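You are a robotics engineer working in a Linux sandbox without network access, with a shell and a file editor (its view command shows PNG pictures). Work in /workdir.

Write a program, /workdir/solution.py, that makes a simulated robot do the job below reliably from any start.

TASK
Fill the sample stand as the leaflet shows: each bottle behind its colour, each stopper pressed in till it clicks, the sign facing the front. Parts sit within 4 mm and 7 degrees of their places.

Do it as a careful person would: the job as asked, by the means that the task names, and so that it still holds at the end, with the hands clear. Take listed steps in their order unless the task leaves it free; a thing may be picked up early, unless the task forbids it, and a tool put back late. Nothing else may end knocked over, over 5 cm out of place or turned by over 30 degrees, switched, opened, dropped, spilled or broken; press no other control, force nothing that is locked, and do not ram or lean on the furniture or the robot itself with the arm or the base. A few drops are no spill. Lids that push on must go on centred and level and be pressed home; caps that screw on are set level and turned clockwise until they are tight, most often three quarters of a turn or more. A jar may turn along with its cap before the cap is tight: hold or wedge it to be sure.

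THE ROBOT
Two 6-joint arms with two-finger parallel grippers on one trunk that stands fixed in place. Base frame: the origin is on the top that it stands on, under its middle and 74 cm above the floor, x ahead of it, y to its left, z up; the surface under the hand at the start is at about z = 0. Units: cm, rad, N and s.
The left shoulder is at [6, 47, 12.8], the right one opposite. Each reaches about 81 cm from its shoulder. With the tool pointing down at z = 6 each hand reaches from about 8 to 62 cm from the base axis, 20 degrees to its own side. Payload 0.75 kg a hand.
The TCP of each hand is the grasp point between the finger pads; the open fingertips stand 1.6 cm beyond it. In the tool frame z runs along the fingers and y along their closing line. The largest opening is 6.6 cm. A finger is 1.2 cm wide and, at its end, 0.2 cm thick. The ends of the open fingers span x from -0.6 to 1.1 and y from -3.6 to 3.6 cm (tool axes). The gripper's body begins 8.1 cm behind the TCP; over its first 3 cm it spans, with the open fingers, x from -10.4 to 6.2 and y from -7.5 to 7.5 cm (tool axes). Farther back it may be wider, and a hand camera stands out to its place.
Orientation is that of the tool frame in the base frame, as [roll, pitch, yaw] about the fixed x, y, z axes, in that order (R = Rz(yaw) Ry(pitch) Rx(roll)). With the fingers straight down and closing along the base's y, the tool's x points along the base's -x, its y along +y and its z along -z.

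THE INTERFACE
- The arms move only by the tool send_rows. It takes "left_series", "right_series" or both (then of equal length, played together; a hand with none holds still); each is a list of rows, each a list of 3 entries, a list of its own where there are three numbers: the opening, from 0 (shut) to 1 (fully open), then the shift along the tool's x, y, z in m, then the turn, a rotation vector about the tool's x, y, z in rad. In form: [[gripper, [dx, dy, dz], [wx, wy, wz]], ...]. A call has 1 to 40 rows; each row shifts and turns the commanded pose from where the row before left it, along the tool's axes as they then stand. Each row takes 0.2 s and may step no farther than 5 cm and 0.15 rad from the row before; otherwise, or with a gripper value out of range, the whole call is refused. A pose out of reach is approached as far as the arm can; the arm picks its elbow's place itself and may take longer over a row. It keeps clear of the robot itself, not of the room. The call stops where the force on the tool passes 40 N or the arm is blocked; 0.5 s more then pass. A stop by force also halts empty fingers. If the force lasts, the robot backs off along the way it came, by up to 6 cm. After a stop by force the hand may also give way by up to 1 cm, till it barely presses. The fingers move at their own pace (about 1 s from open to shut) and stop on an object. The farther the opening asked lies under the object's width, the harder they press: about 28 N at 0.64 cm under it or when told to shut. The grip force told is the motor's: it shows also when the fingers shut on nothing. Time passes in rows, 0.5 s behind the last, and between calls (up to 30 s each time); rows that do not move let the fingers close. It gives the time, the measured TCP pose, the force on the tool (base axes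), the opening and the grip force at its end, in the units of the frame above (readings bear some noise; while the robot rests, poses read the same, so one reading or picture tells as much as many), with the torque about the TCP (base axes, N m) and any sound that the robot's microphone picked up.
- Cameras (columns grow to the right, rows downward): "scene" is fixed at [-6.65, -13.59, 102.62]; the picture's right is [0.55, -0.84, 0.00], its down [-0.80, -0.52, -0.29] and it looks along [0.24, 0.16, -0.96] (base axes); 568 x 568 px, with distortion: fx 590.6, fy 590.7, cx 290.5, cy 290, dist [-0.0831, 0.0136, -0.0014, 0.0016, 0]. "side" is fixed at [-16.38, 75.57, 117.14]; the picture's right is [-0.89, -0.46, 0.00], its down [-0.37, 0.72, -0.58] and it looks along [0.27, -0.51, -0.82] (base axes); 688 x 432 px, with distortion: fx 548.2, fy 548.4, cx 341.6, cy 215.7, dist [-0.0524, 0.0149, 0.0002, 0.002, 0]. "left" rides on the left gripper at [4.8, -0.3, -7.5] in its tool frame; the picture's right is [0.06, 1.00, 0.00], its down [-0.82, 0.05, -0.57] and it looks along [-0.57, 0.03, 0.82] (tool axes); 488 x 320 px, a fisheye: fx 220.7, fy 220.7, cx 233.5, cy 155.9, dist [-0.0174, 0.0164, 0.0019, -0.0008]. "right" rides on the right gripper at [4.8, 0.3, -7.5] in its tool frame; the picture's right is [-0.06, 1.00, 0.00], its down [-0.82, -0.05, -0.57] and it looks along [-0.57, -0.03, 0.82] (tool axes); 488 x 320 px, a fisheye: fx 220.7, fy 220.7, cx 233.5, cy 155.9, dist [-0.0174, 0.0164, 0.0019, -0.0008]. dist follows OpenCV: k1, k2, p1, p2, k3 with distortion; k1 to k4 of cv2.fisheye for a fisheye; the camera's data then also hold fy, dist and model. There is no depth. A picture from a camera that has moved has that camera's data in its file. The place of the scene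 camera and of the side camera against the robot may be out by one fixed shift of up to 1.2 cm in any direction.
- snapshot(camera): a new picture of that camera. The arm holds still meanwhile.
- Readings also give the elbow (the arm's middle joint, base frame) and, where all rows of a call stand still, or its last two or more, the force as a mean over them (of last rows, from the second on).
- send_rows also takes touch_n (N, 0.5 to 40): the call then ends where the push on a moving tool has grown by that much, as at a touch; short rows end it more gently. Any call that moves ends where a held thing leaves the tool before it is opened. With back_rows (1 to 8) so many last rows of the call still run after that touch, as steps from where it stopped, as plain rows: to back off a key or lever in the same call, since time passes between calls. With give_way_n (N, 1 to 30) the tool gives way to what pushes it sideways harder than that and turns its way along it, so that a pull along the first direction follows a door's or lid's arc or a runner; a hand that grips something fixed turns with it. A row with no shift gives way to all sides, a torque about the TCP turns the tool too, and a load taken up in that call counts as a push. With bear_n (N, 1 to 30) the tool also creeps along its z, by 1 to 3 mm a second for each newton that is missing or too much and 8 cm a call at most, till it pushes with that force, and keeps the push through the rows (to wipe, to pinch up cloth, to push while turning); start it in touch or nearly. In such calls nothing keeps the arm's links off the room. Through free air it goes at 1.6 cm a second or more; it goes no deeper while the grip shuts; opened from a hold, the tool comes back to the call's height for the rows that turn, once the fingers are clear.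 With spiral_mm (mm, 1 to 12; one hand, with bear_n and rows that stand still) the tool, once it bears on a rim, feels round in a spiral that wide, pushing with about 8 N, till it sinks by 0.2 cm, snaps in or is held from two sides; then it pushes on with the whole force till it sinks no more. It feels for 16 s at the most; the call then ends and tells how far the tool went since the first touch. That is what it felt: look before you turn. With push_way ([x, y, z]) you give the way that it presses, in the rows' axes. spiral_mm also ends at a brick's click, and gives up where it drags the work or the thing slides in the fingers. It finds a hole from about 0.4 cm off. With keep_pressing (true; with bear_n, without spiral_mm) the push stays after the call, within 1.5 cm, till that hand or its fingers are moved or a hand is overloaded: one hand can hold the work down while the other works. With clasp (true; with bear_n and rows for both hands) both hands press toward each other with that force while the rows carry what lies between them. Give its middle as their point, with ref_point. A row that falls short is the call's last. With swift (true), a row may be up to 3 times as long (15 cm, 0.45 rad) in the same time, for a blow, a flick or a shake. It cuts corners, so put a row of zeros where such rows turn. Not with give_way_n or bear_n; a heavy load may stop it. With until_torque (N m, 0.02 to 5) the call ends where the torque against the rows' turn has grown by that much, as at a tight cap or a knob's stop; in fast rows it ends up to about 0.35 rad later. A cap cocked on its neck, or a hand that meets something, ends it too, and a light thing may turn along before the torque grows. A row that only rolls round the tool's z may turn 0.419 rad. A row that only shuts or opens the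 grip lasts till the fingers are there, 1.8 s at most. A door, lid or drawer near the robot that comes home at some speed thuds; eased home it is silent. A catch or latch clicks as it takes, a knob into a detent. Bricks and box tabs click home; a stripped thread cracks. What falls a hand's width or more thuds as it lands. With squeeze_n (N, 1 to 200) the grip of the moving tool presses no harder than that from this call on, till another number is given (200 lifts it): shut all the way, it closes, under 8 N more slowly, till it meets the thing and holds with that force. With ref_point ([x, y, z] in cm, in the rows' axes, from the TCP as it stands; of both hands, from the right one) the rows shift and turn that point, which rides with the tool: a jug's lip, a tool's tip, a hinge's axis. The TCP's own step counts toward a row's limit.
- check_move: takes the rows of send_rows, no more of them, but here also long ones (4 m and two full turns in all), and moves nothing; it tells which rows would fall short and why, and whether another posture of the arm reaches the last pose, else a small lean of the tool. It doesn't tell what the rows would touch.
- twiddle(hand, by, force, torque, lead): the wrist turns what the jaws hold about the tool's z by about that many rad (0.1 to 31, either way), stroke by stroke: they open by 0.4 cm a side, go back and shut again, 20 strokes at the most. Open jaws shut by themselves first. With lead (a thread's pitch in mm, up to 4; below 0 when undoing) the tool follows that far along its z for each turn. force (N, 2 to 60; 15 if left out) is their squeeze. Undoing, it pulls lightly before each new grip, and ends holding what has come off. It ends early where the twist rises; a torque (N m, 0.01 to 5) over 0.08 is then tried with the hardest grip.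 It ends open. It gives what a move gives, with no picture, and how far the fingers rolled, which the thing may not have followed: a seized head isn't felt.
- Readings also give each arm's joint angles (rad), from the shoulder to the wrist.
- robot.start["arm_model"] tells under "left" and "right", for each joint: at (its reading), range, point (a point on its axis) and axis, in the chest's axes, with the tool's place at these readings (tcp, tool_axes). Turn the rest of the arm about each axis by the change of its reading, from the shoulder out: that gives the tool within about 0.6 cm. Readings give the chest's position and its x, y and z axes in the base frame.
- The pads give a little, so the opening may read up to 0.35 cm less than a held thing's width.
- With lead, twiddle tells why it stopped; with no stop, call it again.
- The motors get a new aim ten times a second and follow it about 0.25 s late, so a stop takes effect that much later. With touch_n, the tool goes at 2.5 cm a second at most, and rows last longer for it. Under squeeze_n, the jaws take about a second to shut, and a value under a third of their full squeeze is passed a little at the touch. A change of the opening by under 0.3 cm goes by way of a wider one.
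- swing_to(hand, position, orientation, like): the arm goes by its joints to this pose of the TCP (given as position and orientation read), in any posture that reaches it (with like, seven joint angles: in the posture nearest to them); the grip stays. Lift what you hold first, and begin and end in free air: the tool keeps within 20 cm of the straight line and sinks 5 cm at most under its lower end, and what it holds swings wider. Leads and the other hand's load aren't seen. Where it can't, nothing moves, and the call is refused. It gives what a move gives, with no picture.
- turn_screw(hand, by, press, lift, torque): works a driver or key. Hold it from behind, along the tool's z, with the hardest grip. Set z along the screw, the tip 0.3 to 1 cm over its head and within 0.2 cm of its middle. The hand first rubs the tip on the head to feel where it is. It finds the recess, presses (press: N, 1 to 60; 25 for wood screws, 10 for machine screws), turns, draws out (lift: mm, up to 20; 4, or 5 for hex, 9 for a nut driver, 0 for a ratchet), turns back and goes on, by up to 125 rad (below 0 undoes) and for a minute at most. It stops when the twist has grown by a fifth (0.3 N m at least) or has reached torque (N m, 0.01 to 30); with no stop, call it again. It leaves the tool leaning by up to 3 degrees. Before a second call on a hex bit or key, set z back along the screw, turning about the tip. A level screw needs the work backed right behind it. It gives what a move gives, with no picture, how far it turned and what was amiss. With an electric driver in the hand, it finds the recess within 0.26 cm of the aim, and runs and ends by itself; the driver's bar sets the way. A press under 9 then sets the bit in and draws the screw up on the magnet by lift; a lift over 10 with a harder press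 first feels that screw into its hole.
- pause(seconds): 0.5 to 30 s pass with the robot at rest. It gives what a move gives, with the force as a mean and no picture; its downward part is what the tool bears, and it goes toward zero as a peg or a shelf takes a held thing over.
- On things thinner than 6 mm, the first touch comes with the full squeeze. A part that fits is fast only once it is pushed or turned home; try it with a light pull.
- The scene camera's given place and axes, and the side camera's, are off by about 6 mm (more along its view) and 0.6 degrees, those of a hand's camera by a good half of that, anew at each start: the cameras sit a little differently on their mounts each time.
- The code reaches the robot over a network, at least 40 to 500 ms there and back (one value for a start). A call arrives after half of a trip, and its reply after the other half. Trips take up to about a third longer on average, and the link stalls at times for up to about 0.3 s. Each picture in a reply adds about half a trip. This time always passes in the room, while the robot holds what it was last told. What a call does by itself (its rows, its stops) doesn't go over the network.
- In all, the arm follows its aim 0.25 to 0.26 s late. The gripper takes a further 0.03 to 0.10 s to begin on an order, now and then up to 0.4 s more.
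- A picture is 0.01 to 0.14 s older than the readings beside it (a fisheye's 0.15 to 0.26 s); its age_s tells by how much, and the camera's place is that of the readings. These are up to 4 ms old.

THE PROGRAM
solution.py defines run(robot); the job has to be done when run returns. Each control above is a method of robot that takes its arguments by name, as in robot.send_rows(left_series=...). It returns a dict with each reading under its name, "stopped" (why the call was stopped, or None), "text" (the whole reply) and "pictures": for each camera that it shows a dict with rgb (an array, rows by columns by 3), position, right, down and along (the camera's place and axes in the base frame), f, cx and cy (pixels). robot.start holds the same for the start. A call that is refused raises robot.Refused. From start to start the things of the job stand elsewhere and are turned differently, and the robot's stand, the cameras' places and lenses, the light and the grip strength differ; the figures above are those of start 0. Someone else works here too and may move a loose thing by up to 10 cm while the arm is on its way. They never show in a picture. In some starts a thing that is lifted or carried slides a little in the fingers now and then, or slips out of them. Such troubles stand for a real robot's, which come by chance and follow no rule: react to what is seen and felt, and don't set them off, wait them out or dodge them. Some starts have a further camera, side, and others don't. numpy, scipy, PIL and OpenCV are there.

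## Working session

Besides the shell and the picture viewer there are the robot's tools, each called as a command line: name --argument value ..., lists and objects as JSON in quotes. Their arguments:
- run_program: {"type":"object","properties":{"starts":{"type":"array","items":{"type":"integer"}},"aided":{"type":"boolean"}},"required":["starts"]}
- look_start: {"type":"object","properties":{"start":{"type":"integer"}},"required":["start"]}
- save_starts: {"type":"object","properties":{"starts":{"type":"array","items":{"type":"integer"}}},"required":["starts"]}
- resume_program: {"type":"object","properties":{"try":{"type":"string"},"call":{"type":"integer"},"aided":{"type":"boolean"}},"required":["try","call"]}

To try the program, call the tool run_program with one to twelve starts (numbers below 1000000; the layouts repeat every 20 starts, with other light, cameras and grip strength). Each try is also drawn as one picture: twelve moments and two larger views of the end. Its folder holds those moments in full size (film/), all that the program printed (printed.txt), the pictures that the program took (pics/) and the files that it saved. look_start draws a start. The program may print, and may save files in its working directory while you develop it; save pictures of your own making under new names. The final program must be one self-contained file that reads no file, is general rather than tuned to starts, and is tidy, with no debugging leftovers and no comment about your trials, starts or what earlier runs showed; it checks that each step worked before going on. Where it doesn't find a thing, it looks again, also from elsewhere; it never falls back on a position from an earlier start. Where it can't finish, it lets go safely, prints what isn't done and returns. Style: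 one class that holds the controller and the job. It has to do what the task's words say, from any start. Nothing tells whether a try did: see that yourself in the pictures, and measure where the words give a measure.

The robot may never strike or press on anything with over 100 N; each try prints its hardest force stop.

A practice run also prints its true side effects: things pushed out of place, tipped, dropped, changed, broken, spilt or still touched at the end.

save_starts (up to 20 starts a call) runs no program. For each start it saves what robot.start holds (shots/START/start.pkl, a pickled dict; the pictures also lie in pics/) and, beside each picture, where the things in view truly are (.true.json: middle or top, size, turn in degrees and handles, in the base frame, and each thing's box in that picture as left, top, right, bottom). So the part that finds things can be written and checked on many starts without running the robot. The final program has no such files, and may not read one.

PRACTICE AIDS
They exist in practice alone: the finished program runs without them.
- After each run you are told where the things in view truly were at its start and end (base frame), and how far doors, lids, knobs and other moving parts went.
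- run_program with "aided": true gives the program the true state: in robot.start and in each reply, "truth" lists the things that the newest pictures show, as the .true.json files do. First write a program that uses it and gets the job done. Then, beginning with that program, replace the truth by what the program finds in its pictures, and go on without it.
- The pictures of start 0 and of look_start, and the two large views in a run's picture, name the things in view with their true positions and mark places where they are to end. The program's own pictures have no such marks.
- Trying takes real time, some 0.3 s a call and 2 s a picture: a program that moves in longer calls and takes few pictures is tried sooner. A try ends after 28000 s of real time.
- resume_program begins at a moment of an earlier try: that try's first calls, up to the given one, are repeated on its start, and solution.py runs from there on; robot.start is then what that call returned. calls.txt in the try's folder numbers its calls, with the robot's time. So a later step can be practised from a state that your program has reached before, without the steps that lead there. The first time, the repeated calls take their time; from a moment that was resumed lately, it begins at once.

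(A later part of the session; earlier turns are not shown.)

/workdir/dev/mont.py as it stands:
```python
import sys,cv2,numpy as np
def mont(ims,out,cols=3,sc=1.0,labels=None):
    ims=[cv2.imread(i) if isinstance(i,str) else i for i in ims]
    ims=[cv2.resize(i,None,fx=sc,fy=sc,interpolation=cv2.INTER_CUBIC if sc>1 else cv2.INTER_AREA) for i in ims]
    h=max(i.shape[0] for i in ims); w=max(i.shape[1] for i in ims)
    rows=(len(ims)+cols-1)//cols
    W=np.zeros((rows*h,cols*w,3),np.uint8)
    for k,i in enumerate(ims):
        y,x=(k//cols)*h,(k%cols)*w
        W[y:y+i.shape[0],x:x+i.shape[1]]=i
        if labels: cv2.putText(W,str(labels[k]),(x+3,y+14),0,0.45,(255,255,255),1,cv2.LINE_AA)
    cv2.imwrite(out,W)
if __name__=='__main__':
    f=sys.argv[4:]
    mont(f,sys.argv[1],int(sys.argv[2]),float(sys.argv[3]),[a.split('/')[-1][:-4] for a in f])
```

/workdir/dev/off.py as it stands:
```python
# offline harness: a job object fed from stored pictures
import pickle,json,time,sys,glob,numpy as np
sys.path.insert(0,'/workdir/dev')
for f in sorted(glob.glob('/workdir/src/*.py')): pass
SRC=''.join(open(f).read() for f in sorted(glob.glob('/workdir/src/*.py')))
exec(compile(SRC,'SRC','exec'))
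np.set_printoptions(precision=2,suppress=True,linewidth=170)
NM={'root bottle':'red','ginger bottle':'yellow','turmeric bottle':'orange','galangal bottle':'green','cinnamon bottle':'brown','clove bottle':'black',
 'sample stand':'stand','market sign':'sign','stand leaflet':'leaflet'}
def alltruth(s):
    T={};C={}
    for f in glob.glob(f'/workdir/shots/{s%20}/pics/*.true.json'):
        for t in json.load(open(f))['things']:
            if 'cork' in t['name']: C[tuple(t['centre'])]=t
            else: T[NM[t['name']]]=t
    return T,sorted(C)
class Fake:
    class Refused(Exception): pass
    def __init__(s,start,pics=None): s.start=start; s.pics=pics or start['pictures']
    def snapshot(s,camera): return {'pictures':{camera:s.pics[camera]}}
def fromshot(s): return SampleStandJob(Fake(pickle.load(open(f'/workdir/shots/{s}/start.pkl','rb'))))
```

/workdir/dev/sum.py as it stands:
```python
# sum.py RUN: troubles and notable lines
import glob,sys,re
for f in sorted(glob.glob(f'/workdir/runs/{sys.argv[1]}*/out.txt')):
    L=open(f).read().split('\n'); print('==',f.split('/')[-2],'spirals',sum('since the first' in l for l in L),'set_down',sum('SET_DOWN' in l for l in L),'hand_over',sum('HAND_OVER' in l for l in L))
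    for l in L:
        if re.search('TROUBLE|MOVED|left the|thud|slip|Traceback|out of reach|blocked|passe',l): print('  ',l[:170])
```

run_program --starts '[43,47,49,50,51,52,53,54,55,56,57,58]' --aided true

```text
start 43: the program ran to its end; ended at 705 s after 332 calls; force stops 0; side effects: none; picture: runs/017_start43/film.png
truly, at the start (base frame, cm): sample stand middle [30.7, 2.4, 2.0], turned 130.0 degrees; root bottle middle [38.9, 45.1, 4.1], turned -3.0 degrees; ginger bottle middle [26.1, 38.0, 4.1], turned -34.0 degrees; turmeric bottle middle [42.7, 27.5, 4.1], turned 0.0 degrees; galangal bottle middle [33.1, 38.1, 4.1], turned -22.0 degrees; cinnamon bottle middle [31.0, 26.4, 4.1], turned -19.0 degrees; clove bottle middle [40.2, 36.9, 4.1], turned 7.0 degrees; market sign middle [47.0, -32.0, 7.7], turned -90.0 degrees; cork stopper middle [30.2, -26.5, 2.0], turned -90.0 degrees; cork stopper middle [35.8, -26.5, 2.0], turned -90.0 degrees; cork stopper middle [30.2, -32.0, 2.0], turned -90.0 degrees; cork stopper middle [35.8, -32.0, 2.0], turned -90.0 degrees; cork stopper middle [30.2, -37.5, 2.0], turned -90.0 degrees; cork stopper middle [35.8, -37.5, 2.0], turned -90.0 degrees; stand leaflet middle [58.7, 14.5, 13.3], turned -96.0 degrees
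truly, at the end (base frame, cm): sample stand middle [30.6, 2.5, 2.0], turned 130.0 degrees; root bottle middle [39.5, -7.1, 5.5], turned -23.0 degrees; ginger bottle middle [36.1, -3.2, 5.5], turned -69.0 degrees; turmeric bottle middle [32.8, 0.8, 5.5], turned -35.0 degrees; galangal bottle middle [29.4, 5.0, 5.5], turned -70.0 degrees; cinnamon bottle middle [26.1, 8.8, 5.5], turned -38.0 degrees; clove bottle middle [22.8, 12.9, 5.5], turned -42.0 degrees; market sign middle [27.8, 0.2, 9.3], turned 130.0 degrees; cork stopper middle [22.8, 12.9, 9.8], turned 11.0 degrees; cork stopper middle [26.1, 8.8, 9.8], turned -20.0 degrees; cork stopper middle [29.4, 5.0, 9.8], turned -5.0 degrees; cork stopper middle [32.8, 0.8, 9.8], turned -5.0 degrees; cork stopper middle [36.1, -3.2, 9.8], turned -6.0 degrees; cork stopper middle [39.5, -7.1, 9.8], turned -8.0 degrees
the stand is filled
troubles 1 pics 87 calls 333 real 1302 cpu 48

start 47: the program ran to its end; ended at 1244 s after 569 calls; force stops 0; side effects: none; picture: runs/017_start47/film.png
truly, at the start (base frame, cm): sample stand middle [27.3, 13.9, 2.0], turned -86.0 degrees; root bottle middle [41.3, 53.4, 4.1], turned 3.0 degrees; ginger bottle middle [15.8, 58.1, 4.1], turned -10.0 degrees; turmeric bottle middle [34.3, 38.7, 4.1], turned 0.0 degrees; galangal bottle middle [20.1, 35.3, 4.1], turned -19.0 degrees; cinnamon bottle middle [23.0, 44.0, 4.1], turned 2.0 degrees; clove bottle middle [30.8, 45.1, 4.1], turned -157.0 degrees; market sign middle [42.0, -17.0, 7.7], turned -90.0 degrees; cork stopper middle [25.2, -11.5, 2.0], turned -90.0 degrees; cork stopper middle [30.8, -11.5, 2.0], turned -90.0 degrees; cork stopper middle [25.2, -17.0, 2.0], turned -90.0 degrees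; cork stopper middle [30.8, -17.0, 2.0], turned -90.0 degrees; cork stopper middle [25.2, -22.5, 2.0], turned -90.0 degrees; cork stopper middle [30.8, -22.5, 2.0], turned -90.0 degrees; stand leaflet middle [53.9, 24.4, 13.3], turned -100.0 degrees
truly, at the end (base frame, cm): sample stand middle [27.1, 14.2, 2.0], turned -86.0 degrees; root bottle middle [25.7, 27.0, 5.5], turned -53.0 degrees; ginger bottle middle [26.1, 22.0, 5.5], turned -127.0 degrees; turmeric bottle middle [26.4, 16.6, 5.5], turned -57.0 degrees; galangal bottle middle [26.7, 11.5, 5.5], turned -60.0 degrees; cinnamon bottle middle [27.0, 6.4, 5.5], turned -56.0 degrees; clove bottle middle [27.3, 1.1, 5.5], turned 137.0 degrees; market sign middle [30.8, 14.3, 9.3], turned -86.0 degrees; cork stopper middle [27.3, 1.1, 9.8], turned -86.0 degrees; cork stopper middle [27.0, 6.4, 9.8], turned -70.0 degrees; cork stopper middle [26.7, 11.5, 9.8], turned -55.0 degrees; cork stopper middle [26.4, 16.6, 9.8], turned -72.0 degrees; cork stopper middle [26.1, 22.0, 9.8], turned -11.0 degrees; cork stopper middle [25.7, 27.0, 9.8], turned -26.0 degrees
the stand is filled
troubles 3 pics 152 calls 570 real 1919 cpu 99

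start 49: the program ran to its end; ended at 800 s after 360 calls; force stops 0; side effects: none; picture: runs/017_start49/film.png
truly, at the start (base frame, cm): sample stand middle [30.7, -11.7, 2.0], turned 144.0 degrees; root bottle middle [43.2, 27.8, 4.1], turned -21.0 degrees; ginger bottle middle [20.1, 37.3, 4.1], turned 37.0 degrees; turmeric bottle middle [33.5, 19.7, 4.1], turned -39.0 degrees; galangal bottle middle [15.7, 26.5, 4.1], turned 80.0 degrees; cinnamon bottle middle [37.3, 6.0, 4.1], turned -157.0 degrees; clove bottle middle [35.0, 32.8, 4.1], turned 4.0 degrees; market sign middle [42.0, -37.0, 7.7], turned -90.0 degrees; cork stopper middle [25.2, -31.5, 2.0], turned -90.0 degrees; cork stopper middle [30.8, -31.5, 2.0], turned -90.0 degrees; cork stopper middle [25.2, -37.0, 2.0], turned -90.0 degrees; cork stopper middle [30.8, -37.0, 2.0], turned -90.0 degrees; cork stopper middle [25.2, -42.5, 2.0], turned -90.0 degrees; cork stopper middle [30.8, -42.5, 2.0], turned -90.0 degrees; stand leaflet middle [59.4, -2.5, 13.3], turned -90.0 degrees
truly, at the end (base frame, cm): sample stand middle [30.6, -11.6, 2.0], turned 144.0 degrees; root bottle middle [41.6, -18.6, 5.5], turned 124.0 degrees; ginger bottle middle [37.4, -15.6, 5.5], turned -178.0 degrees; turmeric bottle middle [33.1, -12.5, 5.5], turned -88.0 degrees; galangal bottle middle [28.9, -9.5, 5.5], turned 77.0 degrees; cinnamon bottle middle [24.7, -6.5, 5.5], turned -162.0 degrees; clove bottle middle [20.5, -3.5, 5.5], turned -31.0 degrees; market sign middle [28.3, -14.9, 9.2], turned 145.0 degrees; cork stopper middle [20.5, -3.5, 9.8], turned -20.0 degrees; cork stopper middle [24.7, -6.5, 9.8], turned -51.0 degrees; cork stopper middle [28.9, -9.5, 9.8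], turned -6.0 degrees; cork stopper middle [33.1, -12.5, 9.8], turned -67.0 degrees; cork stopper middle [37.4, -15.6, 9.8], turned -111.0 degrees; cork stopper middle [41.6, -18.6, 9.8], turned -128.0 degrees
the stand is filled
troubles 1 pics 93 calls 361 real 1335 cpu 62

start 50: the program ran to its end; ended at 916 s after 410 calls; force stops 0; side effects: none; picture: runs/017_start50/film.png
truly, at the start (base frame, cm): sample stand middle [31.9, 17.4, 2.0], turned 19.0 degrees; root bottle middle [48.7, 56.2, 4.1], turned -47.0 degrees; ginger bottle middle [22.7, 52.0, 4.1], turned -1.0 degrees; turmeric bottle middle [26.0, 32.3, 4.1], turned -24.0 degrees; galangal bottle middle [42.4, 34.4, 4.1], turned -15.0 degrees; cinnamon bottle middle [35.1, 41.0, 4.1], turned -32.0 degrees; clove bottle middle [40.1, 50.8, 4.1], turned 27.0 degrees; market sign middle [47.0, -17.0, 7.7], turned -90.0 degrees; cork stopper middle [30.2, -11.5, 2.0], turned -90.0 degrees; cork stopper middle [35.8, -11.5, 2.0], turned -90.0 degrees; cork stopper middle [30.2, -17.0, 2.0], turned -90.0 degrees; cork stopper middle [35.8, -17.0, 2.0], turned -90.0 degrees; cork stopper middle [30.2, -22.5, 2.0], turned -90.0 degrees; cork stopper middle [35.8, -22.5, 2.0], turned -90.0 degrees; stand leaflet middle [64.5, 19.9, 13.3], turned -92.0 degrees
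truly, at the end (base frame, cm): sample stand middle [31.9, 17.4, 2.0], turned 19.0 degrees; root bottle middle [19.8, 12.8, 5.5], turned -133.0 degrees; ginger bottle middle [24.7, 14.4, 5.5], turned -26.0 degrees; turmeric bottle middle [29.6, 16.0, 5.5], turned -3.0 degrees; galangal bottle middle [34.5, 17.6, 5.5], turned 4.0 degrees; cinnamon bottle middle [39.4, 19.4, 5.5], turned -13.0 degrees; clove bottle middle [44.5, 20.9, 5.5], turned 15.0 degrees; market sign middle [30.7, 20.8, 9.3], turned 19.0 degrees; cork stopper middle [44.5, 20.9, 9.8], turned -27.0 degrees; cork stopper middle [39.4, 19.4, 9.8], turned -26.0 degrees; cork stopper middle [34.5, 17.6, 9.8], turned 4.0 degrees; cork stopper middle [29.6, 16.0, 9.8], turned -56.0 degrees; cork stopper middle [24.7, 14.4, 9.8], turned 50.0 degrees; cork stopper middle [19.8, 12.8, 9.8], turned -26.0 degrees
the stand is filled
troubles 0 pics 102 calls 411 real 1539 cpu 69

start 51: the program ran to its end; ended at 728 s after 336 calls; force stops 0; side effects: none; picture: runs/017_start51/film.png
truly, at the start (base frame, cm): sample stand middle [30.1, 2.7, 2.0], turned -147.0 degrees; root bottle middle [52.4, 32.6, 4.1], turned -4.0 degrees; ginger bottle middle [21.1, 39.8, 4.1], turned 14.0 degrees; turmeric bottle middle [42.1, 25.7, 4.1], turned 66.0 degrees; galangal bottle middle [32.5, 33.7, 4.1], turned 57.0 degrees; cinnamon bottle middle [34.7, 24.7, 4.1], turned -130.0 degrees; clove bottle middle [46.4, 32.4, 4.1], turned 23.0 degrees; market sign middle [47.0, -32.0, 7.7], turned -90.0 degrees; cork stopper middle [30.2, -26.5, 2.0], turned -90.0 degrees; cork stopper middle [35.8, -26.5, 2.0], turned -90.0 degrees; cork stopper middle [30.2, -32.0, 2.0], turned -90.0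 degrees; cork stopper middle [35.8, -32.0, 2.0], turned -90.0 degrees; cork stopper middle [30.2, -37.5, 2.0], turned -90.0 degrees; cork stopper middle [35.8, -37.5, 2.0], turned -90.0 degrees; stand leaflet middle [60.5, 0.0, 13.3], turned -90.0 degrees
truly, at the end (base frame, cm): sample stand middle [30.1, 2.7, 2.0], turned -147.0 degrees; root bottle middle [40.6, 10.4, 5.5], turned -30.0 degrees; ginger bottle middle [36.3, 7.5, 5.5], turned -147.0 degrees; turmeric bottle middle [32.0, 4.6, 5.5], turned 69.0 degrees; galangal bottle middle [27.6, 1.8, 5.5], turned 92.0 degrees; cinnamon bottle middle [23.4, -1.0, 5.5], turned 145.0 degrees; clove bottle middle [19.0, -3.9, 5.5], turned -94.0 degrees; market sign middle [32.2, -0.2, 9.3], turned -146.0 degrees; cork stopper middle [19.0, -3.9, 9.8], turned -72.0 degrees; cork stopper middle [23.4, -1.0, 9.8], turned 17.0 degrees; cork stopper middle [27.6, 1.8, 9.8], turned 81.0 degrees; cork stopper middle [32.0, 4.6, 9.8], turned -28.0 degrees; cork stopper middle [36.3, 7.5, 9.8], turned -88.0 degrees; cork stopper middle [40.6, 10.4, 9.8], turned -88.0 degrees
the stand is filled
troubles 0 pics 86 calls 337 real 1269 cpu 47

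start 52: the program ran to its end; ended at 974 s after 411 calls; force stops 0; side effects: none; picture: runs/017_start52/film.png
truly, at the start (base frame, cm): sample stand middle [35.4, 7.8, 2.0], turned 24.0 degrees; root bottle middle [52.8, 46.5, 4.1], turned 4.0 degrees; ginger bottle middle [18.6, 37.4, 4.1], turned -62.0 degrees; turmeric bottle middle [44.5, 27.7, 4.1], turned 12.0 degrees; galangal bottle middle [30.2, 39.8, 4.1], turned -23.0 degrees; cinnamon bottle middle [22.6, 28.6, 4.1], turned 2.0 degrees; clove bottle middle [33.5, 31.7, 4.1], turned 4.0 degrees; market sign middle [47.0, -27.0, 7.7], turned -90.0 degrees; cork stopper middle [30.2, -21.5, 2.0], turned -90.0 degrees; cork stopper middle [35.8, -21.5, 2.0], turned -90.0 degrees; cork stopper middle [30.2, -27.0, 2.0], turned -90.0 degrees; cork stopper middle [35.8, -27.0, 2.0], turned -90.0 degrees; cork stopper middle [30.2, -32.5, 2.0], turned -90.0 degrees; cork stopper middle [35.8, -32.5, 2.0], turned -90.0 degrees; stand leaflet middle [66.6, 2.8, 13.3], turned -88.0 degrees
truly, at the end (base frame, cm): sample stand middle [35.1, 8.1, 2.0], turned 24.0 degrees; root bottle middle [23.6, 2.1, 5.5], turned -61.0 degrees; ginger bottle middle [28.4, 4.3, 5.5], turned 7.0 degrees; turmeric bottle middle [33.1, 6.4, 5.5], turned 51.0 degrees; galangal bottle middle [37.7, 8.7, 5.5], turned 0.0 degrees; cinnamon bottle middle [42.5, 10.7, 5.5], turned 57.0 degrees; clove bottle middle [47.3, 12.9, 5.5], turned 43.0 degrees; market sign middle [33.6, 11.4, 9.3], turned 25.0 degrees; cork stopper middle [47.3, 12.9, 9.8], turned 69.0 degrees; cork stopper middle [42.5, 10.7, 9.8], turned 71.0 degrees; cork stopper middle [37.7, 8.7, 9.8], turned -127.0 degrees; cork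 stopper middle [33.1, 6.4, 9.8], turned -129.0 degrees; cork stopper middle [28.4, 4.3, 9.8], turned -82.0 degrees; cork stopper middle [23.6, 2.1, 9.8], turned -82.0 degrees
the stand is filled
troubles 0 pics 102 calls 412 real 1502 cpu 70

start 53: the program ran to its end; ended at 873 s after 343 calls; force stops 0; side effects: none; picture: runs/017_start53/film.png
truly, at the start (base frame, cm): sample stand middle [27.1, -2.0, 2.0], turned -96.0 degrees; root bottle middle [41.8, 34.8, 4.1], turned -6.0 degrees; ginger bottle middle [22.6, 36.7, 4.1], turned 176.0 degrees; turmeric bottle middle [27.2, 21.4, 4.1], turned 6.0 degrees; galangal bottle middle [16.3, 33.4, 4.1], turned -151.0 degrees; cinnamon bottle middle [15.7, 14.9, 4.1], turned -36.0 degrees; clove bottle middle [29.7, 30.3, 4.1], turned 5.0 degrees; market sign middle [37.0, -37.0, 7.7], turned -90.0 degrees; cork stopper middle [20.2, -31.5, 2.0], turned -90.0 degrees; cork stopper middle [25.8, -31.5, 2.0], turned -90.0 degrees; cork stopper middle [20.2, -37.0, 2.0], turned -90.0 degrees; cork stopper middle [25.8, -37.0, 2.0], turned -90.0 degrees; cork stopper middle [20.2, -42.5, 2.0], turned -90.0 degrees; cork stopper middle [25.8, -42.5, 2.0], turned -90.0 degrees; stand leaflet middle [52.0, 7.2, 13.3], turned -77.0 degrees
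truly, at the end (base frame, cm): sample stand middle [26.9, -2.0, 2.0], turned -96.0 degrees; root bottle middle [27.7, 11.0, 5.5], turned 33.0 degrees; ginger bottle middle [27.1, 5.9, 5.5], turned 110.0 degrees; turmeric bottle middle [26.6, 0.7, 5.5], turned -16.0 degrees; galangal bottle middle [25.9, -4.4, 5.5], turned -63.0 degrees; cinnamon bottle middle [25.5, -9.6, 5.5], turned -27.0 degrees; clove bottle middle [24.9, -14.8, 5.5], turned 18.0 degrees; market sign middle [30.5, -2.3, 9.3], turned -96.0 degrees; cork stopper middle [24.9, -14.8, 9.8], turned -81.0 degrees; cork stopper middle [25.5, -9.6, 9.8], turned -112.0 degrees; cork stopper middle [25.9, -4.4, 9.8], turned -51.0 degrees; cork stopper middle [26.6, 0.7, 9.8], turned -84.0 degrees; cork stopper middle [27.1, 5.9, 9.8], turned 175.0 degrees; cork stopper middle [27.7, 11.0, 9.8], turned 39.0 degrees
the stand is filled
troubles 0 pics 86 calls 344 real 1433 cpu 52

start 54: the program ran to its end; ended at 799 s after 370 calls; force stops 0; side effects: none; picture: runs/017_start54/film.png
truly, at the start (base frame, cm): sample stand middle [35.1, 9.6, 2.0], turned -105.0 degrees; root bottle middle [38.5, 56.1, 4.1], turned -3.0 degrees; ginger bottle middle [27.6, 51.5, 4.1], turned 22.0 degrees; turmeric bottle middle [37.9, 35.3, 4.1], turned -36.0 degrees; galangal bottle middle [35.1, 47.0, 4.1], turned -29.0 degrees; cinnamon bottle middle [25.4, 32.2, 4.1], turned -68.0 degrees; clove bottle middle [46.6, 46.0, 4.1], turned 90.0 degrees; market sign middle [47.0, -22.0, 7.7], turned -90.0 degrees; cork stopper middle [30.2, -16.5, 2.0], turned -90.0 degrees; cork stopper middle [35.8, -16.5, 2.0], turned -90.0 degrees; cork stopper middle [30.2, -22.0, 2.0], turned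 -90.0 degrees; cork stopper middle [35.8, -22.0, 2.0], turned -90.0 degrees; cork stopper middle [30.2, -27.5, 2.0], turned -90.0 degrees; cork stopper middle [35.8, -27.5, 2.0], turned -90.0 degrees; stand leaflet middle [61.2, 21.8, 13.3], turned -86.0 degrees
truly, at the end (base frame, cm): sample stand middle [35.1, 9.6, 2.0], turned -105.0 degrees; root bottle middle [37.8, 22.4, 5.5], turned -47.0 degrees; ginger bottle middle [36.5, 17.3, 5.5], turned -83.0 degrees; turmeric bottle middle [35.1, 12.2, 5.5], turned -111.0 degrees; galangal bottle middle [33.9, 7.2, 5.5], turned -119.0 degrees; cinnamon bottle middle [32.6, 2.2, 5.5], turned -127.0 degrees; clove bottle middle [31.3, -2.8, 5.5], turned -14.0 degrees; market sign middle [38.2, 8.9, 9.3], turned -105.0 degrees; cork stopper middle [31.3, -2.8, 9.8], turned -74.0 degrees; cork stopper middle [32.6, 2.2, 9.8], turned -74.0 degrees; cork stopper middle [33.9, 7.2, 9.8], turned -104.0 degrees; cork stopper middle [35.1, 12.2, 9.8], turned -134.0 degrees; cork stopper middle [36.5, 17.3, 9.8], turned -89.0 degrees; cork stopper middle [37.8, 22.4, 9.8], turned -163.0 degrees
the stand is filled
troubles 1 pics 97 calls 371 real 1317 cpu 57

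start 55: the program ran to its end; ended at 1088 s after 475 calls; force stops 0; side effects: none; picture: runs/017_start55/film.png
truly, at the start (base frame, cm): sample stand middle [29.9, 17.1, 2.0], turned -133.0 degrees; root bottle middle [51.3, 53.5, 4.1], turned 7.0 degrees; ginger bottle middle [24.8, 51.9, 4.1], turned 25.0 degrees; turmeric bottle middle [46.2, 38.3, 4.1], turned 8.0 degrees; galangal bottle middle [22.5, 44.8, 4.1], turned 17.0 degrees; cinnamon bottle middle [30.1, 40.4, 4.1], turned -9.0 degrees; clove bottle middle [33.5, 50.0, 4.1], turned 40.0 degrees; market sign middle [47.0, -17.0, 7.7], turned -90.0 degrees; cork stopper middle [30.2, -11.5, 2.0], turned -90.0 degrees; cork stopper middle [35.8, -11.5, 2.0], turned -90.0 degrees; cork stopper middle [30.2, -17.0, 2.0], turned -90.0 degrees; cork stopper middle [35.8, -17.0, 2.0], turned -90.0 degrees; cork stopper middle [30.2, -22.5, 2.0], turned -90.0 degrees; cork stopper middle [35.8, -22.5, 2.0], turned -90.0 degrees; stand leaflet middle [63.0, 23.5, 13.3], turned -97.0 degrees
truly, at the end (base frame, cm): sample stand middle [29.9, 17.1, 2.0], turned -133.0 degrees; root bottle middle [38.3, 26.9, 5.5], turned -34.0 degrees; ginger bottle middle [34.9, 23.2, 5.5], turned 27.0 degrees; turmeric bottle middle [31.2, 19.3, 5.5], turned -95.0 degrees; galangal bottle middle [27.8, 15.5, 5.5], turned -90.0 degrees; cinnamon bottle middle [24.1, 11.8, 5.5], turned -112.0 degrees; clove bottle middle [20.6, 8.0, 5.5], turned -81.0 degrees; market sign middle [32.5, 14.5, 9.3], turned -133.0 degrees; cork stopper middle [20.6, 8.0, 9.8], turned -73.0 degrees; cork stopper middle [24.1, 11.8, 9.8], turned -42.0 degrees; cork stopper middle [27.8, 15.5, 9.8], turned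 -148.0 degrees; cork stopper middle [31.2, 19.3, 9.8], turned -159.0 degrees; cork stopper middle [34.9, 23.2, 9.8], turned -42.0 degrees; cork stopper middle [38.3, 26.9, 9.8], turned 18.0 degrees
the stand is filled
troubles 1 pics 121 calls 476 real 1753 cpu 84

start 56: the program ran to its end; ended at 795 s after 349 calls; force stops 0; side effects: none; picture: runs/017_start56/film.png
truly, at the start (base frame, cm): sample stand middle [30.7, -0.6, 2.0], turned -85.0 degrees; root bottle middle [38.1, 43.3, 4.1], turned -34.0 degrees; ginger bottle middle [31.6, 39.3, 4.1], turned -19.0 degrees; turmeric bottle middle [29.9, 25.5, 4.1], turned 30.0 degrees; galangal bottle middle [15.5, 31.7, 4.1], turned -151.0 degrees; cinnamon bottle middle [8.9, 11.8, 4.1], turned -13.0 degrees; clove bottle middle [37.9, 28.2, 4.1], turned 176.0 degrees; market sign middle [37.0, -32.0, 7.7], turned -90.0 degrees; cork stopper middle [20.2, -26.5, 2.0], turned -90.0 degrees; cork stopper middle [25.8, -26.5, 2.0], turned -90.0 degrees; cork stopper middle [20.2, -32.0, 2.0], turned -90.0 degrees; cork stopper middle [25.8, -32.0, 2.0], turned -90.0 degrees; cork stopper middle [20.2, -37.5, 2.0], turned -90.0 degrees; cork stopper middle [25.8, -37.5, 2.0], turned -90.0 degrees; stand leaflet middle [54.2, 8.8, 13.3], turned -81.0 degrees
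truly, at the end (base frame, cm): sample stand middle [30.7, -0.6, 2.0], turned -85.0 degrees; root bottle middle [29.0, 12.3, 5.5], turned -89.0 degrees; ginger bottle middle [29.4, 7.2, 5.5], turned -75.0 degrees; turmeric bottle middle [29.9, 1.9, 5.5], turned -9.0 degrees; galangal bottle middle [30.3, -3.3, 5.5], turned -11.0 degrees; cinnamon bottle middle [30.9, -8.3, 5.5], turned -81.0 degrees; clove bottle middle [31.3, -13.5, 5.5], turned -118.0 degrees; market sign middle [34.3, -0.1, 9.3], turned -84.0 degrees; cork stopper middle [31.3, -13.5, 9.8], turned -85.0 degrees; cork stopper middle [30.9, -8.3, 9.8], turned -84.0 degrees; cork stopper middle [30.3, -3.3, 9.8], turned -69.0 degrees; cork stopper middle [29.9, 1.9, 9.8], turned -84.0 degrees; cork stopper middle [29.4, 7.2, 9.8], turned 80.0 degrees; cork stopper middle [29.0, 12.3, 9.8], turned 6.0 degrees
the stand is filled
troubles 0 pics 90 calls 350 real 1293 cpu 53

start 57: the program ran to its end; ended at 842 s after 383 calls; force stops 0; side effects: none; picture: runs/017_start57/film.png
truly, at the start (base frame, cm): sample stand middle [35.6, 4.4, 2.0], turned -111.0 degrees; root bottle middle [50.3, 49.7, 4.1], turned -14.0 degrees; ginger bottle middle [19.7, 42.0, 4.1], turned -32.0 degrees; turmeric bottle middle [33.5, 25.6, 4.1], turned 8.0 degrees; galangal bottle middle [35.4, 32.0, 4.1], turned 4.0 degrees; cinnamon bottle middle [19.0, 27.0, 4.1], turned 153.0 degrees; clove bottle middle [41.9, 36.5, 4.1], turned 108.0 degrees; market sign middle [47.0, -27.0, 7.7], turned -90.0 degrees; cork stopper middle [30.2, -21.5, 2.0], turned -90.0 degrees; cork stopper middle [35.8, -21.5, 2.0], turned -90.0 degrees; cork stopper middle [30.2, -27.0, 2.0], turned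 -90.0 degrees; cork stopper middle [35.8, -27.0, 2.0], turned -90.0 degrees; cork stopper middle [30.2, -32.5, 2.0], turned -90.0 degrees; cork stopper middle [35.8, -32.5, 2.0], turned -90.0 degrees; stand leaflet middle [62.9, 20.6, 13.3], turned -102.0 degrees
truly, at the end (base frame, cm): sample stand middle [35.6, 4.4, 2.0], turned -111.0 degrees; root bottle middle [39.6, 16.7, 5.5], turned -50.0 degrees; ginger bottle middle [37.8, 11.8, 5.5], turned -158.0 degrees; turmeric bottle middle [36.0, 7.1, 5.5], turned -13.0 degrees; galangal bottle middle [34.1, 2.3, 5.5], turned -77.0 degrees; cinnamon bottle middle [32.3, -2.7, 5.5], turned 102.0 degrees; clove bottle middle [30.4, -7.4, 5.5], turned 147.0 degrees; market sign middle [38.9, 3.2, 9.3], turned -111.0 degrees; cork stopper middle [30.4, -7.4, 9.8], turned -81.0 degrees; cork stopper middle [32.3, -2.7, 9.8], turned -97.0 degrees; cork stopper middle [34.1, 2.3, 9.8], turned -51.0 degrees; cork stopper middle [36.0, 7.1, 9.8], turned -22.0 degrees; cork stopper middle [37.8, 11.8, 9.8], turned -99.0 degrees; cork stopper middle [39.6, 16.7, 9.8], turned -141.0 degrees
the stand is filled
troubles 0 pics 95 calls 384 real 1441 cpu 56

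start 58: the program ran to its end; ended at 894 s after 406 calls; force stops 0; side effects: none; picture: runs/017_start58/film.png
truly, at the start (base frame, cm): sample stand middle [26.0, 8.4, 2.0], turned 89.0 degrees; root bottle middle [41.9, 34.2, 4.1], turned 24.0 degrees; ginger bottle middle [25.1, 45.5, 4.1], turned -30.0 degrees; turmeric bottle middle [32.1, 29.1, 4.1], turned -36.0 degrees; galangal bottle middle [18.3, 36.3, 4.1], turned -5.0 degrees; cinnamon bottle middle [38.4, 24.7, 4.1], turned 41.0 degrees; clove bottle middle [34.8, 39.3, 4.1], turned 12.0 degrees; market sign middle [42.0, -27.0, 7.7], turned -90.0 degrees; cork stopper middle [25.2, -21.5, 2.0], turned -90.0 degrees; cork stopper middle [30.8, -21.5, 2.0], turned -90.0 degrees; cork stopper middle [25.2, -27.0, 2.0], turned -90.0 degrees; cork stopper middle [30.8, -27.0, 2.0], turned -90.0 degrees; cork stopper middle [25.2, -32.5, 2.0], turned -90.0 degrees; cork stopper middle [30.8, -32.5, 2.0], turned -90.0 degrees; stand leaflet middle [60.1, 8.6, 13.3], turned -85.0 degrees
truly, at the end (base frame, cm): sample stand middle [26.0, 8.4, 2.0], turned 89.0 degrees; root bottle middle [26.5, -4.7, 5.5], turned -52.0 degrees; ginger bottle middle [26.6, 0.6, 5.5], turned -105.0 degrees; turmeric bottle middle [26.7, 5.9, 5.5], turned -66.0 degrees; galangal bottle middle [26.7, 11.0, 5.5], turned -50.0 degrees; cinnamon bottle middle [26.8, 16.2, 5.5], turned 10.0 degrees; clove bottle middle [26.8, 21.5, 5.5], turned -48.0 degrees; market sign middle [22.5, 8.4, 9.3], turned 89.0 degrees; cork stopper middle [26.8, 21.5, 9.8], turned -31.0 degrees; cork stopper middle [26.8, 16.2, 9.8], turned -16.0 degrees; cork stopper middle [26.7, 11.0, 9.8], turned -30.0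 degrees; cork stopper middle [26.7, 5.9, 9.8], turned -76.0 degrees; cork stopper middle [26.6, 0.6, 9.8], turned -46.0 degrees; cork stopper middle [26.5, -4.7, 9.8], turned -76.0 degrees
the stand is filled
troubles 0 pics 107 calls 407 real 1448 cpu 65
```

```bash
cd /workdir; cp solution.py /tmp/good_dev_017.py; cat src/*.py > /tmp/good_017.py; python dev/sum.py 017
```

```text
== 017_start43 spirals 5 set_down 0 hand_over 0
        [115] left hand out of reach, approached as far as the arm can: row 1 (row 1: the arm can't take that pose from this posture; short by 0.0 cm and 0.07 rad)
   [115] TROUBLE the left arm was stopped: out of reach
   [179]     r stopper 1 ok 23/0.96 23/0.96 11/0.38 22/0.92 22/0.92 0/0.00 24/0.96 23/0.92 18/0.69 26/0.90 d=0.09 MOVED  err [1.98 0.43 -0.14] tilt 11.8/2
   [205]     r stopper 2 ok 16/0.67 16/0.67 5/0.19 16/0.70 0/0.00 16/0.67 17/0.68 17/0.71 11/0.46 20/0.77 d=0.08 MOVED  err [1.94 0.34 -0.13] tilt 4.3/1
== 017_start47 spirals 4 set_down 3 hand_over 1
   [36] TROUBLE the bottle taken for red is brown
   [188]     r sign ok 43/0.63 52/0.71 d=1.86 MOVED  err [-1.91 -0.17 -0.01] tilt 0.3/0 dyaw -3.6
   [372]     r stopper 6 ok 19/0.79 18/0.75 7/0.23 18/0.75 0/0.00 0/0.00 18/0.75 19/0.83 16/0.67 22/0.81 d=0.12 MOVED  err [-0.52 0.68 -0.06] tilt 21.6/1
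   [377]     r stopper 6 ok 14/0.58 16/0.64 8/0.36 16/0.70 11/0.33 0/0.00 18/0.78 14/0.70 19/0.79 14/0.70 d=0.11 MOVED  err [-0.66 0.69 -0.17] tilt 20.9/22
   [386]     r stopper 6 ok 18/0.75 19/0.79 5/0.16 19/0.79 6/0.22 0/0.00 19/0.79 21/0.88 20/0.83 23/0.88 d=0.20 MOVED  err [-0.52 0.79 -0.14] tilt 16.1/0
   [412]     r sign ok 94/0.92 59/0.58 35/0.38 94/0.92 66/0.66 96/0.92 22/0.96 37/0.36 16/0.80 49/0.44 d=0.39 MOVED  err [-0.61 0.56 0.41] tilt 3.3/1 dyaw -0.1
   [417]     l sign ok 50/0.89 48/0.89 24/0.46 33/0.60 45/0.87 32/0.56 14/0.28 10/0.16 20/0.31 20/0.27 d=0.43 MOVED  err [-0.51 0.51 -0.03] tilt 2.6/3 dyaw -0.8
   [424]     r sign ok 88/0.88 58/0.60 18/0.21 87/0.87 48/0.51 85/0.85 22/0.24 37/0.36 15/0.75 32/0.28 d=0.39 MOVED  err [-0.58 0.55 0.42] tilt 1.6/0 dyaw -0.2
   [427]     l sign ok 46/0.84 43/0.84 47/0.85 31/0.54 46/0.87 24/0.44 21/0.40 16/0.24 20/0.33 21/0.28 d=1.51 MOVED  err [-0.64 0.56 -1.14] tilt 1.8/2 dyaw 0.2
   [428]     r sign ok 39/0.42 22/0.26 23/0.31 52/0.55 19/0.23 58/0.61 15/0.20 39/0.40 11/0.58 43/0.39 d=1.17 MOVED  err [-0.57 0.58 0.03] tilt 0.6/2 dyaw -0.1
   [433]     r sign ok 81/0.83 76/0.78 57/0.62 81/0.82 76/0.78 83/0.83 17/0.77 52/0.51 14/0.70 39/0.36 d=0.16 MOVED  err [-0.57 0.42 0.03] tilt 0.8/2 dyaw -0.2
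   [445]     r sign ok 71/0.73 69/0.70 57/0.61 92/0.91 68/0.69 96/0.92 20/0.83 37/0.37 15/0.68 34/0.31 d=0.22 MOVED  err [-0.53 0.49 0.26] tilt 1.4/2 dyaw -0.7
   [449]     l sign ok 50/0.86 46/0.85 40/0.74 47/0.78 44/0.85 49/0.83 14/0.26 17/0.25 20/0.31 18/0.24 d=0.24 MOVED  err [-0.56 0.59 0.03] tilt 3.1/4 dyaw -0.6
   [454]     r sign ok 85/0.84 82/0.81 20/0.22 87/0.86 52/0.55 88/0.87 18/0.82 34/0.34 14/0.70 36/0.31 d=0.32 MOVED  err [-0.5 0.58 0.44] tilt 1.2/1 dyaw -0.2
   [460]     r sign ok 71/0.72 72/0.73 62/0.64 89/0.88 71/0.72 82/0.80 18/0.78 34/0.34 13/0.59 41/0.38 d=0.20 MOVED  err [-0.55 0.56 0.16] tilt 0.9/2 dyaw -0.7
   [471]     r sign ok 78/0.75 44/0.45 27/0.29 79/0.77 40/0.42 80/0.77 23/0.24 37/0.35 12/0.60 36/0.30 d=0.52 MOVED  err [-0.49 0.59 0.68] tilt 1.3/1 dyaw -0.4
   [477]     r sign ok 66/0.65 74/0.70 28/0.29 47/0.45 70/0.69 102/0.94 19/0.83 39/0.37 13/0.52 27/0.22 d=0.57 MOVED  err [-0.57 0.53 0.64] tilt 1.2/1 dyaw -1.0
   [483]     r sign ok 25/0.23 83/0.81 83/0.81 21/0.81 83/0.81 22/0.85 19/0.79 43/0.41 12/0.52 32/0.27 d=0.56 MOVED  err [-0.74 0.39 -0.17] tilt 1.8/1 dyaw -0.1
   [489]     r sign ok 88/0.86 71/0.72 59/0.61 23/0.82 72/0.73 87/0.84 19/0.86 37/0.35 16/0.76 34/0.31 d=0.28 MOVED  err [-0.56 0.4 -0.02] tilt 1.9/2 dyaw -0.7
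   [494]     l sign ok 49/0.92 18/0.35 31/0.56 48/0.86 15/0.28 55/0.92 17/0.31 18/0.27 21/0.33 21/0.27 d=0.35 MOVED  err [-0.56 0.71 0.12] tilt 3.9/4 dyaw -0.2
   [495] TROUBLE the right hand does not come to rest on its mark
   [510]     r sign ok 85/0.84 81/0.80 18/0.20 83/0.82 77/0.78 83/0.82 17/0.18 39/0.38 14/0.70 34/0.30 d=0.31 MOVED  err [-0.56 0.59 0.41] tilt 1.2/0 dyaw -0.2
   [516]     r sign ok 73/0.73 60/0.62 41/0.43 89/0.88 55/0.58 95/0.92 18/0.75 40/0.39 15/0.68 30/0.26 d=0.25 MOVED  err [-0.61 0.43 0.25] tilt 2.0/2 dyaw -0.3
   [520]     l sign ok 46/0.88 43/0.84 38/0.75 44/0.79 44/0.86 43/0.80 21/0.42 9/0.14 19/0.32 21/0.28 d=0.28 MOVED  err [-0.55 0.67 0.13] tilt 3.0/4 dyaw -0.3
   [525]     l sign ok 43/0.83 39/0.83 42/0.89 44/0.80 37/0.77 43/0.77 13/0.25 12/0.20 19/0.32 18/0.24 d=1.29 MOVED  err [-0.61 1.26 -0.99] tilt 0.4/1 dyaw -0.4
   [526]     r sign ok 18/0.20 14/0.15 15/0.17 71/0.71 18/0.21 56/0.52 14/0.18 32/0.31 9/0.43 52/0.44 d=1.58 MOVED  err [-0.58 0.64 0.41] tilt 1.3/1 dyaw -0.3
   [532]     r sign ok 68/0.69 68/0.68 57/0.61 84/0.83 64/0.65 88/0.85 18/0.75 40/0.39 14/0.67 31/0.28 d=0.22 MOVED  err [-0.6 0.41 0.18] tilt 1.8/2 dyaw -0.3
   [532] TROUBLE the right hand does not come to rest on its mark
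   [539]     l sign ok 91/0.83 91/0.82 47/0.42 92/0.85 64/0.57 92/0.83 31/0.27 18/0.16 34/0.28 11/0.10 d=0.43 MOVED  err [-0.65 0.65 0.09] tilt 2.8/3 dyaw -0.4
== 017_start49 spirals 4 set_down 2 hand_over 0
        [130] left hand out of reach, approached as far as the arm can: row 1 (row 1: the arm can't take that pose from this posture; short by 0.0 cm and 0.07 rad)
   [130] TROUBLE the left arm was stopped: out of reach
   [346]     l sign ok 56/0.78 41/0.53 58/0.84 56/0.76 58/0.81 55/0.87 21/0.25 17/0.29 19/0.25 14/0.24 d=1.72 MOVED  err [1.11 0.46 -1.64] tilt 0.3/0 dyaw 0.6
   [347]     r sign ok 48/0.83 46/0.85 17/0.29 51/0.89 45/0.80 53/0.90 24/0.43 38/0.67 17/0.33 28/0.47 d=1.35 MOVED  err [1.15 0.41 -0.29] tilt 1.3/0 dyaw 0.6
   [350]     r sign ok 51/0.89 49/0.86 40/0.70 52/0.91 45/0.80 52/0.88 46/0.81 36/0.63 24/0.43 24/0.39 d=0.49 MOVED  err [1.18 0.36 -0.38] tilt 0.1/1 dyaw -0.0
== 017_start50 spirals 1 set_down 3 hand_over 1
   [66]     l yellow ok 44/0.56 45/0.49 42/0.59 35/0.57 16/0.28 21/0.24 34/0.35 16/0.36 31/0.31 19/0.40 d=1.45 MOVED  err [-1.01 -1.02 -1.46] tilt 0.7/1
   [71]     l yellow ok 39/0.55 17/0.30 13/0.21 41/0.46 14/0.27 46/0.47 46/0.46 20/0.37 47/0.43 9/0.16 d=0.48 MOVED  err [-0.72 -1.17 -1.75] tilt 4.1/2
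   [73]     l yellow ok 44/0.46 51/0.50 45/0.44 40/0.48 40/0.54 38/0.38 47/0.47 22/0.27 35/0.32 25/0.44 d=0.83 MOVED  err [-0.4 -1.18 -2.63] tilt 0.4/2
   [204]     r stopper 2 ok 23/0.92 23/0.92 23/0.96 23/1.00 23/0.96 23/0.96 23/0.96 23/0.96 21/0.84 27/0.96 d=0.08 MOVED  err [-0.91 -1.01 0.14] tilt 18.8/1
   [262]     l stopper 3 ok 17/0.74 17/0.74 11/0.44 17/0.74 7/0.22 17/0.71 19/0.79 18/0.82 18/0.78 18/0.90 d=0.50 MOVED  err [-1.15 -0.76 0.33] tilt 16.6/1
   [390]     r sign ok 63/0.84 72/0.94 58/0.94 54/0.70 55/0.85 61/0.85 19/0.29 27/0.35 11/0.15 21/0.32 d=0.99 MOVED  err [-1.06 -0.9 -0.87] tilt 0.5/0 dyaw -0.5
   [394]     l sign ok 30/0.94 23/0.79 12/0.41 29/0.94 23/0.82 30/0.97 23/0.72 30/0.97 18/0.60 16/0.50 d=0.52 MOVED  err [-1.09 -0.9 -0.44] tilt 0.1/0 dyaw -0.1
== 017_start51 spirals 10 set_down 0 hand_over 0
   [164]     r sign ok 17/0.26 57/0.86 d=1.03 MOVED  err [1.88 0.72 0.0] tilt 0.1/0 dyaw -1.9
   [242]     r stopper 4 ok 19/0.73 19/0.73 11/0.34 19/0.73 6/0.20 19/0.73 19/0.73 21/0.78 13/0.50 23/0.79 d=0.05 MOVED  err [1.27 0.09 -0.05] tilt 14.5/1
   [265]     r stopper 5 ok 23/0.96 23/0.96 14/0.54 23/0.96 12/0.46 23/0.96 23/0.92 22/0.88 19/0.73 26/0.90 d=0.13 MOVED  err [1.3 0.16 -0.01] tilt 21.5/1
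== 017_start52 spirals 3 set_down 2 hand_over 1
   [280]     r stopper 5 ok 24/0.96 24/0.96 24/0.96 24/0.92 24/0.96 24/0.96 25/1.00 24/1.00 19/0.79 28/1.00 d=0.05 MOVED  err [-0.85 -1.61 -0.12] tilt 16.4/1
   [408]     r sign ok 59/0.98 d=0.28 MOVED  err [-0.68 -1.65 -0.27] tilt 0.4/0 dyaw -0.7
== 017_start53 spirals 6 set_down 1 hand_over 0
== 017_start54 spirals 2 set_down 3 hand_over 0
   [33] TROUBLE the bottle taken for red is brown
   [163]     r sign ok 27/0.39 58/0.79 d=2.41 MOVED  err [-0.18 1.02 -0.01] tilt 0.2/0 dyaw -3.6
   [250]     r stopper 3 ok 21/1.00 21/1.00 0/0.00 21/1.00 3/0.10 21/1.00 21/1.00 19/0.95 20/0.95 22/1.00 d=0.34 MOVED  err [0.73 1.68 0.4] tilt 19.2/3
== 017_start55 spirals 3 set_down 4 hand_over 0
   [186]     l stopper 1 ok 25/1.00 25/1.00 10/0.32 17/0.74 12/0.44 14/0.61 25/1.00 24/0.92 22/0.85 27/0.96 d=0.18 MOVED  err [-0.61 0.83 0.17] tilt 21.4/1
   [263] TROUBLE stopper 3 is not under the fingers
   [268]     l stopper 3 ok 9/0.23 35/0.88 d=5.67 MOVED  err [-0.59 0.96 -0.02] tilt 0.1/0
   [389]     l sign ok 16/0.28 54/0.89 17/0.35 27/0.36 58/0.82 17/0.29 18/0.32 13/0.19 13/0.21 0/0.00 d=0.45 MOVED  err [-0.47 0.89 0.07] tilt 2.7/3 dyaw -0.4
   [402]     r sign ok 60/0.80 d=0.30 MOVED  err [-0.6 0.72 -0.06] tilt 3.2/3 dyaw -0.3
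   [417]     l sign ok 61/0.88 57/0.80 49/0.71 46/0.85 55/0.81 65/0.92 62/0.89 26/0.48 40/0.62 24/0.45 d=0.44 MOVED  err [-0.7 0.82 0.4] tilt 2.4/0 dyaw 0.2
   [473]     r sign ok 82/0.93 d=0.24 MOVED  err [-0.66 0.86 -0.24] tilt 0.5/0 dyaw -0.8
== 017_start56 spirals 2 set_down 1 hand_over 0
   [218]     r stopper 2 ok 14/0.74 14/0.74 7/0.30 15/0.75 11/0.55 15/0.79 13/0.54 14/0.78 10/0.45 20/0.87 d=0.36 MOVED  err [-0.62 1.38 -0.07] tilt 15.0/1
   [269]     r stopper 4 ok 20/0.83 20/0.80 5/0.16 20/0.83 15/0.58 5/0.22 19/0.83 19/0.83 14/0.58 21/0.84 d=0.31 MOVED  err [-0.65 1.64 -0.1] tilt 9.8/1
   [332]     r sign ok 54/0.72 51/0.69 49/0.66 44/0.61 52/0.71 51/0.67 47/0.64 38/0.51 37/0.70 37/0.47 d=0.27 MOVED  err [-0.7 1.84 0.17] tilt 2.0/2 dyaw 0.1
== 017_start57 spirals 2 set_down 3 hand_over 0
== 017_start58 spirals 2 set_down 1 hand_over 0
   [295]     l stopper 6 ok 16/0.73 15/0.65 7/0.25 16/0.76 11/0.50 11/0.50 16/0.70 15/0.71 15/0.62 17/0.89 d=0.27 MOVED  err [0.22 0.75 0.07] tilt 2.8/1
   [344]     l sign ok 80/0.87 d=0.60 MOVED  err [0.39 0.68 -0.08] tilt 4.4/4 dyaw 0.0
   [376]     l sign ok 48/0.73 d=0.37 MOVED  err [0.38 0.6 0.0] tilt 2.7/2 dyaw 0.3
```

```bash
cd /workdir && ls runs/017_start49; cat runs/017_start49/printed.txt; sed -n '/FETCH sign/,$p' runs/017_start49/out.txt | cut -c1-200; python dev/rp.py 017_start49 1 0 346:stand,sign 347:stand,sign 350:stand,sign 351:stand,sign 356:stand,sign 357:stand,sign 017_start47/423:stand,sign 017_start47/424:stand,sign  017_start47/433:stand,sign
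```

```text
calls.txt
film
film.png
log.pkl
out.txt
pics
printed.txt
solution.py
the stand is filled
troubles 1 pics 93 calls 361 real 1335 cpu 62
[327] FETCH sign t=724.1
[329]     r sign ok 76/0.71 73/0.68 d=0.02   err [1.06 0.45 -0.0] tilt 0.0/0 dyaw -0.0
[329] GRASP right sign [43.06 -36.28 13.75 1.57 0.0] t=731.4
[332]   settled in 2 [0.07 -0.04 0.1]
[333]     r sign ok 41/0.54 d=0.01   err [1.05 0.45 -0.0] tilt 0.0/0 dyaw 0.1
[334]   lowered right 0.03 F [0.5 0.3 1.9]
[336] DELIVER right sign t=747.1
[337] SEND_OBSERVER right [29.79 -14.12 15.37 -0.62 0.0] [29.66 -14.01 2.05 2.53 3.14] t=752.6
[339]     l stand ok 195/0.89 d=0.03   err [1.17 0.51 -0.0] tilt 0.1/0 dyaw 0.7
[339]     l sign ok 101/0.94 51/0.48 63/0.60 40/0.39 100/0.93 101/0.94 21/0.20 35/0.31 16/0.16 28/0.24 d=0.13   err [1.16 0.25 0.08] tilt 2.0/2 dyaw 0.6
[340]     r stand ok 90/0.83 d=0.03   err [1.14 0.5 -0.0] tilt 0.1/0 dyaw 0.7
[340]     r sign ok 55/0.96 56/0.98 55/0.96 55/0.98 54/0.98 57/0.97 50/0.89 23/0.40 38/0.64 24/0.41 d=0.01   err [1.09 0.35 0.1] tilt 2.1/2 dyaw 0.5
[340] INSERT right sign [29.79 -14.12 15.37 -0.62 0.0] t=760.7
[345]   settled in 4 [-0.12 0.01 0.03]
[346]     l stand ok 192/0.90 d=0.00   err [1.14 0.5 -0.0] tilt 0.1/0 dyaw 0.7
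[346]     l sign ok 56/0.78 41/0.53 58/0.84 56/0.76 58/0.81 55/0.87 21/0.25 17/0.29 19/0.25 14/0.24 d=1.72 MOVED  err [1.11 0.46 -1.64] tilt 0.3/0 dyaw 0.6
[347]     r stand ok 48/0.75 d=0.01   err [1.13 0.51 -0.0] tilt 0.1/0 dyaw 0.7
[347]     r sign ok 48/0.83 46/0.85 17/0.29 51/0.89 45/0.80 53/0.90 24/0.43 38/0.67 17/0.33 28/0.47 d=1.35 MOVED  err [1.15 0.41 -0.29] tilt 1.3/0 dyaw 0.6
[348]   settled in 1 [0.03 -0.03 -0.04]
[349]     l stand ok 192/0.90 d=0.00   err [1.13 0.51 -0.0] tilt 0.1/0 dyaw 0.7
[349]     l sign ok 63/0.88 68/0.88 59/0.87 66/0.90 61/0.86 56/0.82 33/0.38 18/0.33 17/0.22 15/0.27 d=0.58   err [1.11 0.4 -0.87] tilt 0.7/1 dyaw -0.1
[350]     r stand ok 54/0.81 d=0.00   err [1.13 0.5 -0.0] tilt 0.1/0 dyaw 0.7
[350]     r sign ok 51/0.89 49/0.86 40/0.70 52/0.91 45/0.80 52/0.88 46/0.81 36/0.63 24/0.43 24/0.39 d=0.49 MOVED  err [1.18 0.36 -0.38] tilt 0.1/1 dyaw -0.0
[350]   OVER sign est miss [-0.03 -0.02 2.82] rel err [-0.12 0.09 -0.38]
     [351] stopped in row 7 (right hand): touch
[353]   lowered right -0.25 F [-0.6 1.5 4.0]
[353] RELEASE right sign stand t=780.0
[357]     l stand ok 179/0.86 d=0.02   err [1.12 0.49 -0.0] tilt 0.1/0 dyaw 0.7
[357]     l sign ok 71/0.99 d=0.21   err [1.13 0.75 0.11] tilt 0.5/4 dyaw -0.5
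[358]     r stand ok 64/0.60 d=0.00   err [1.09 0.48 -0.0] tilt 0.1/0 dyaw 0.6
[358]     r sign FAIL 28/0.39 d=0.00   err [1.13 0.75 0.11] tilt 0.5/4 dyaw -0.5
346 stand True
346 sign True
347 stand True
347 sign True
350 stand True
350 sign TrueTraceback (most recent call last):
  File "/workdir/dev/rp.py", line 30, in <module>
    j,v=restore(run,int(n))
        ~~~~~~~^^^^^^^^^^^^
  File "/workdir/dev/rp.py", line 11, in restore
    j.__dict__.update(copy.deepcopy(states[n])); j.spread=j.spread.astype(float)
                                    ~~~~~~^^^
KeyError: 351
```

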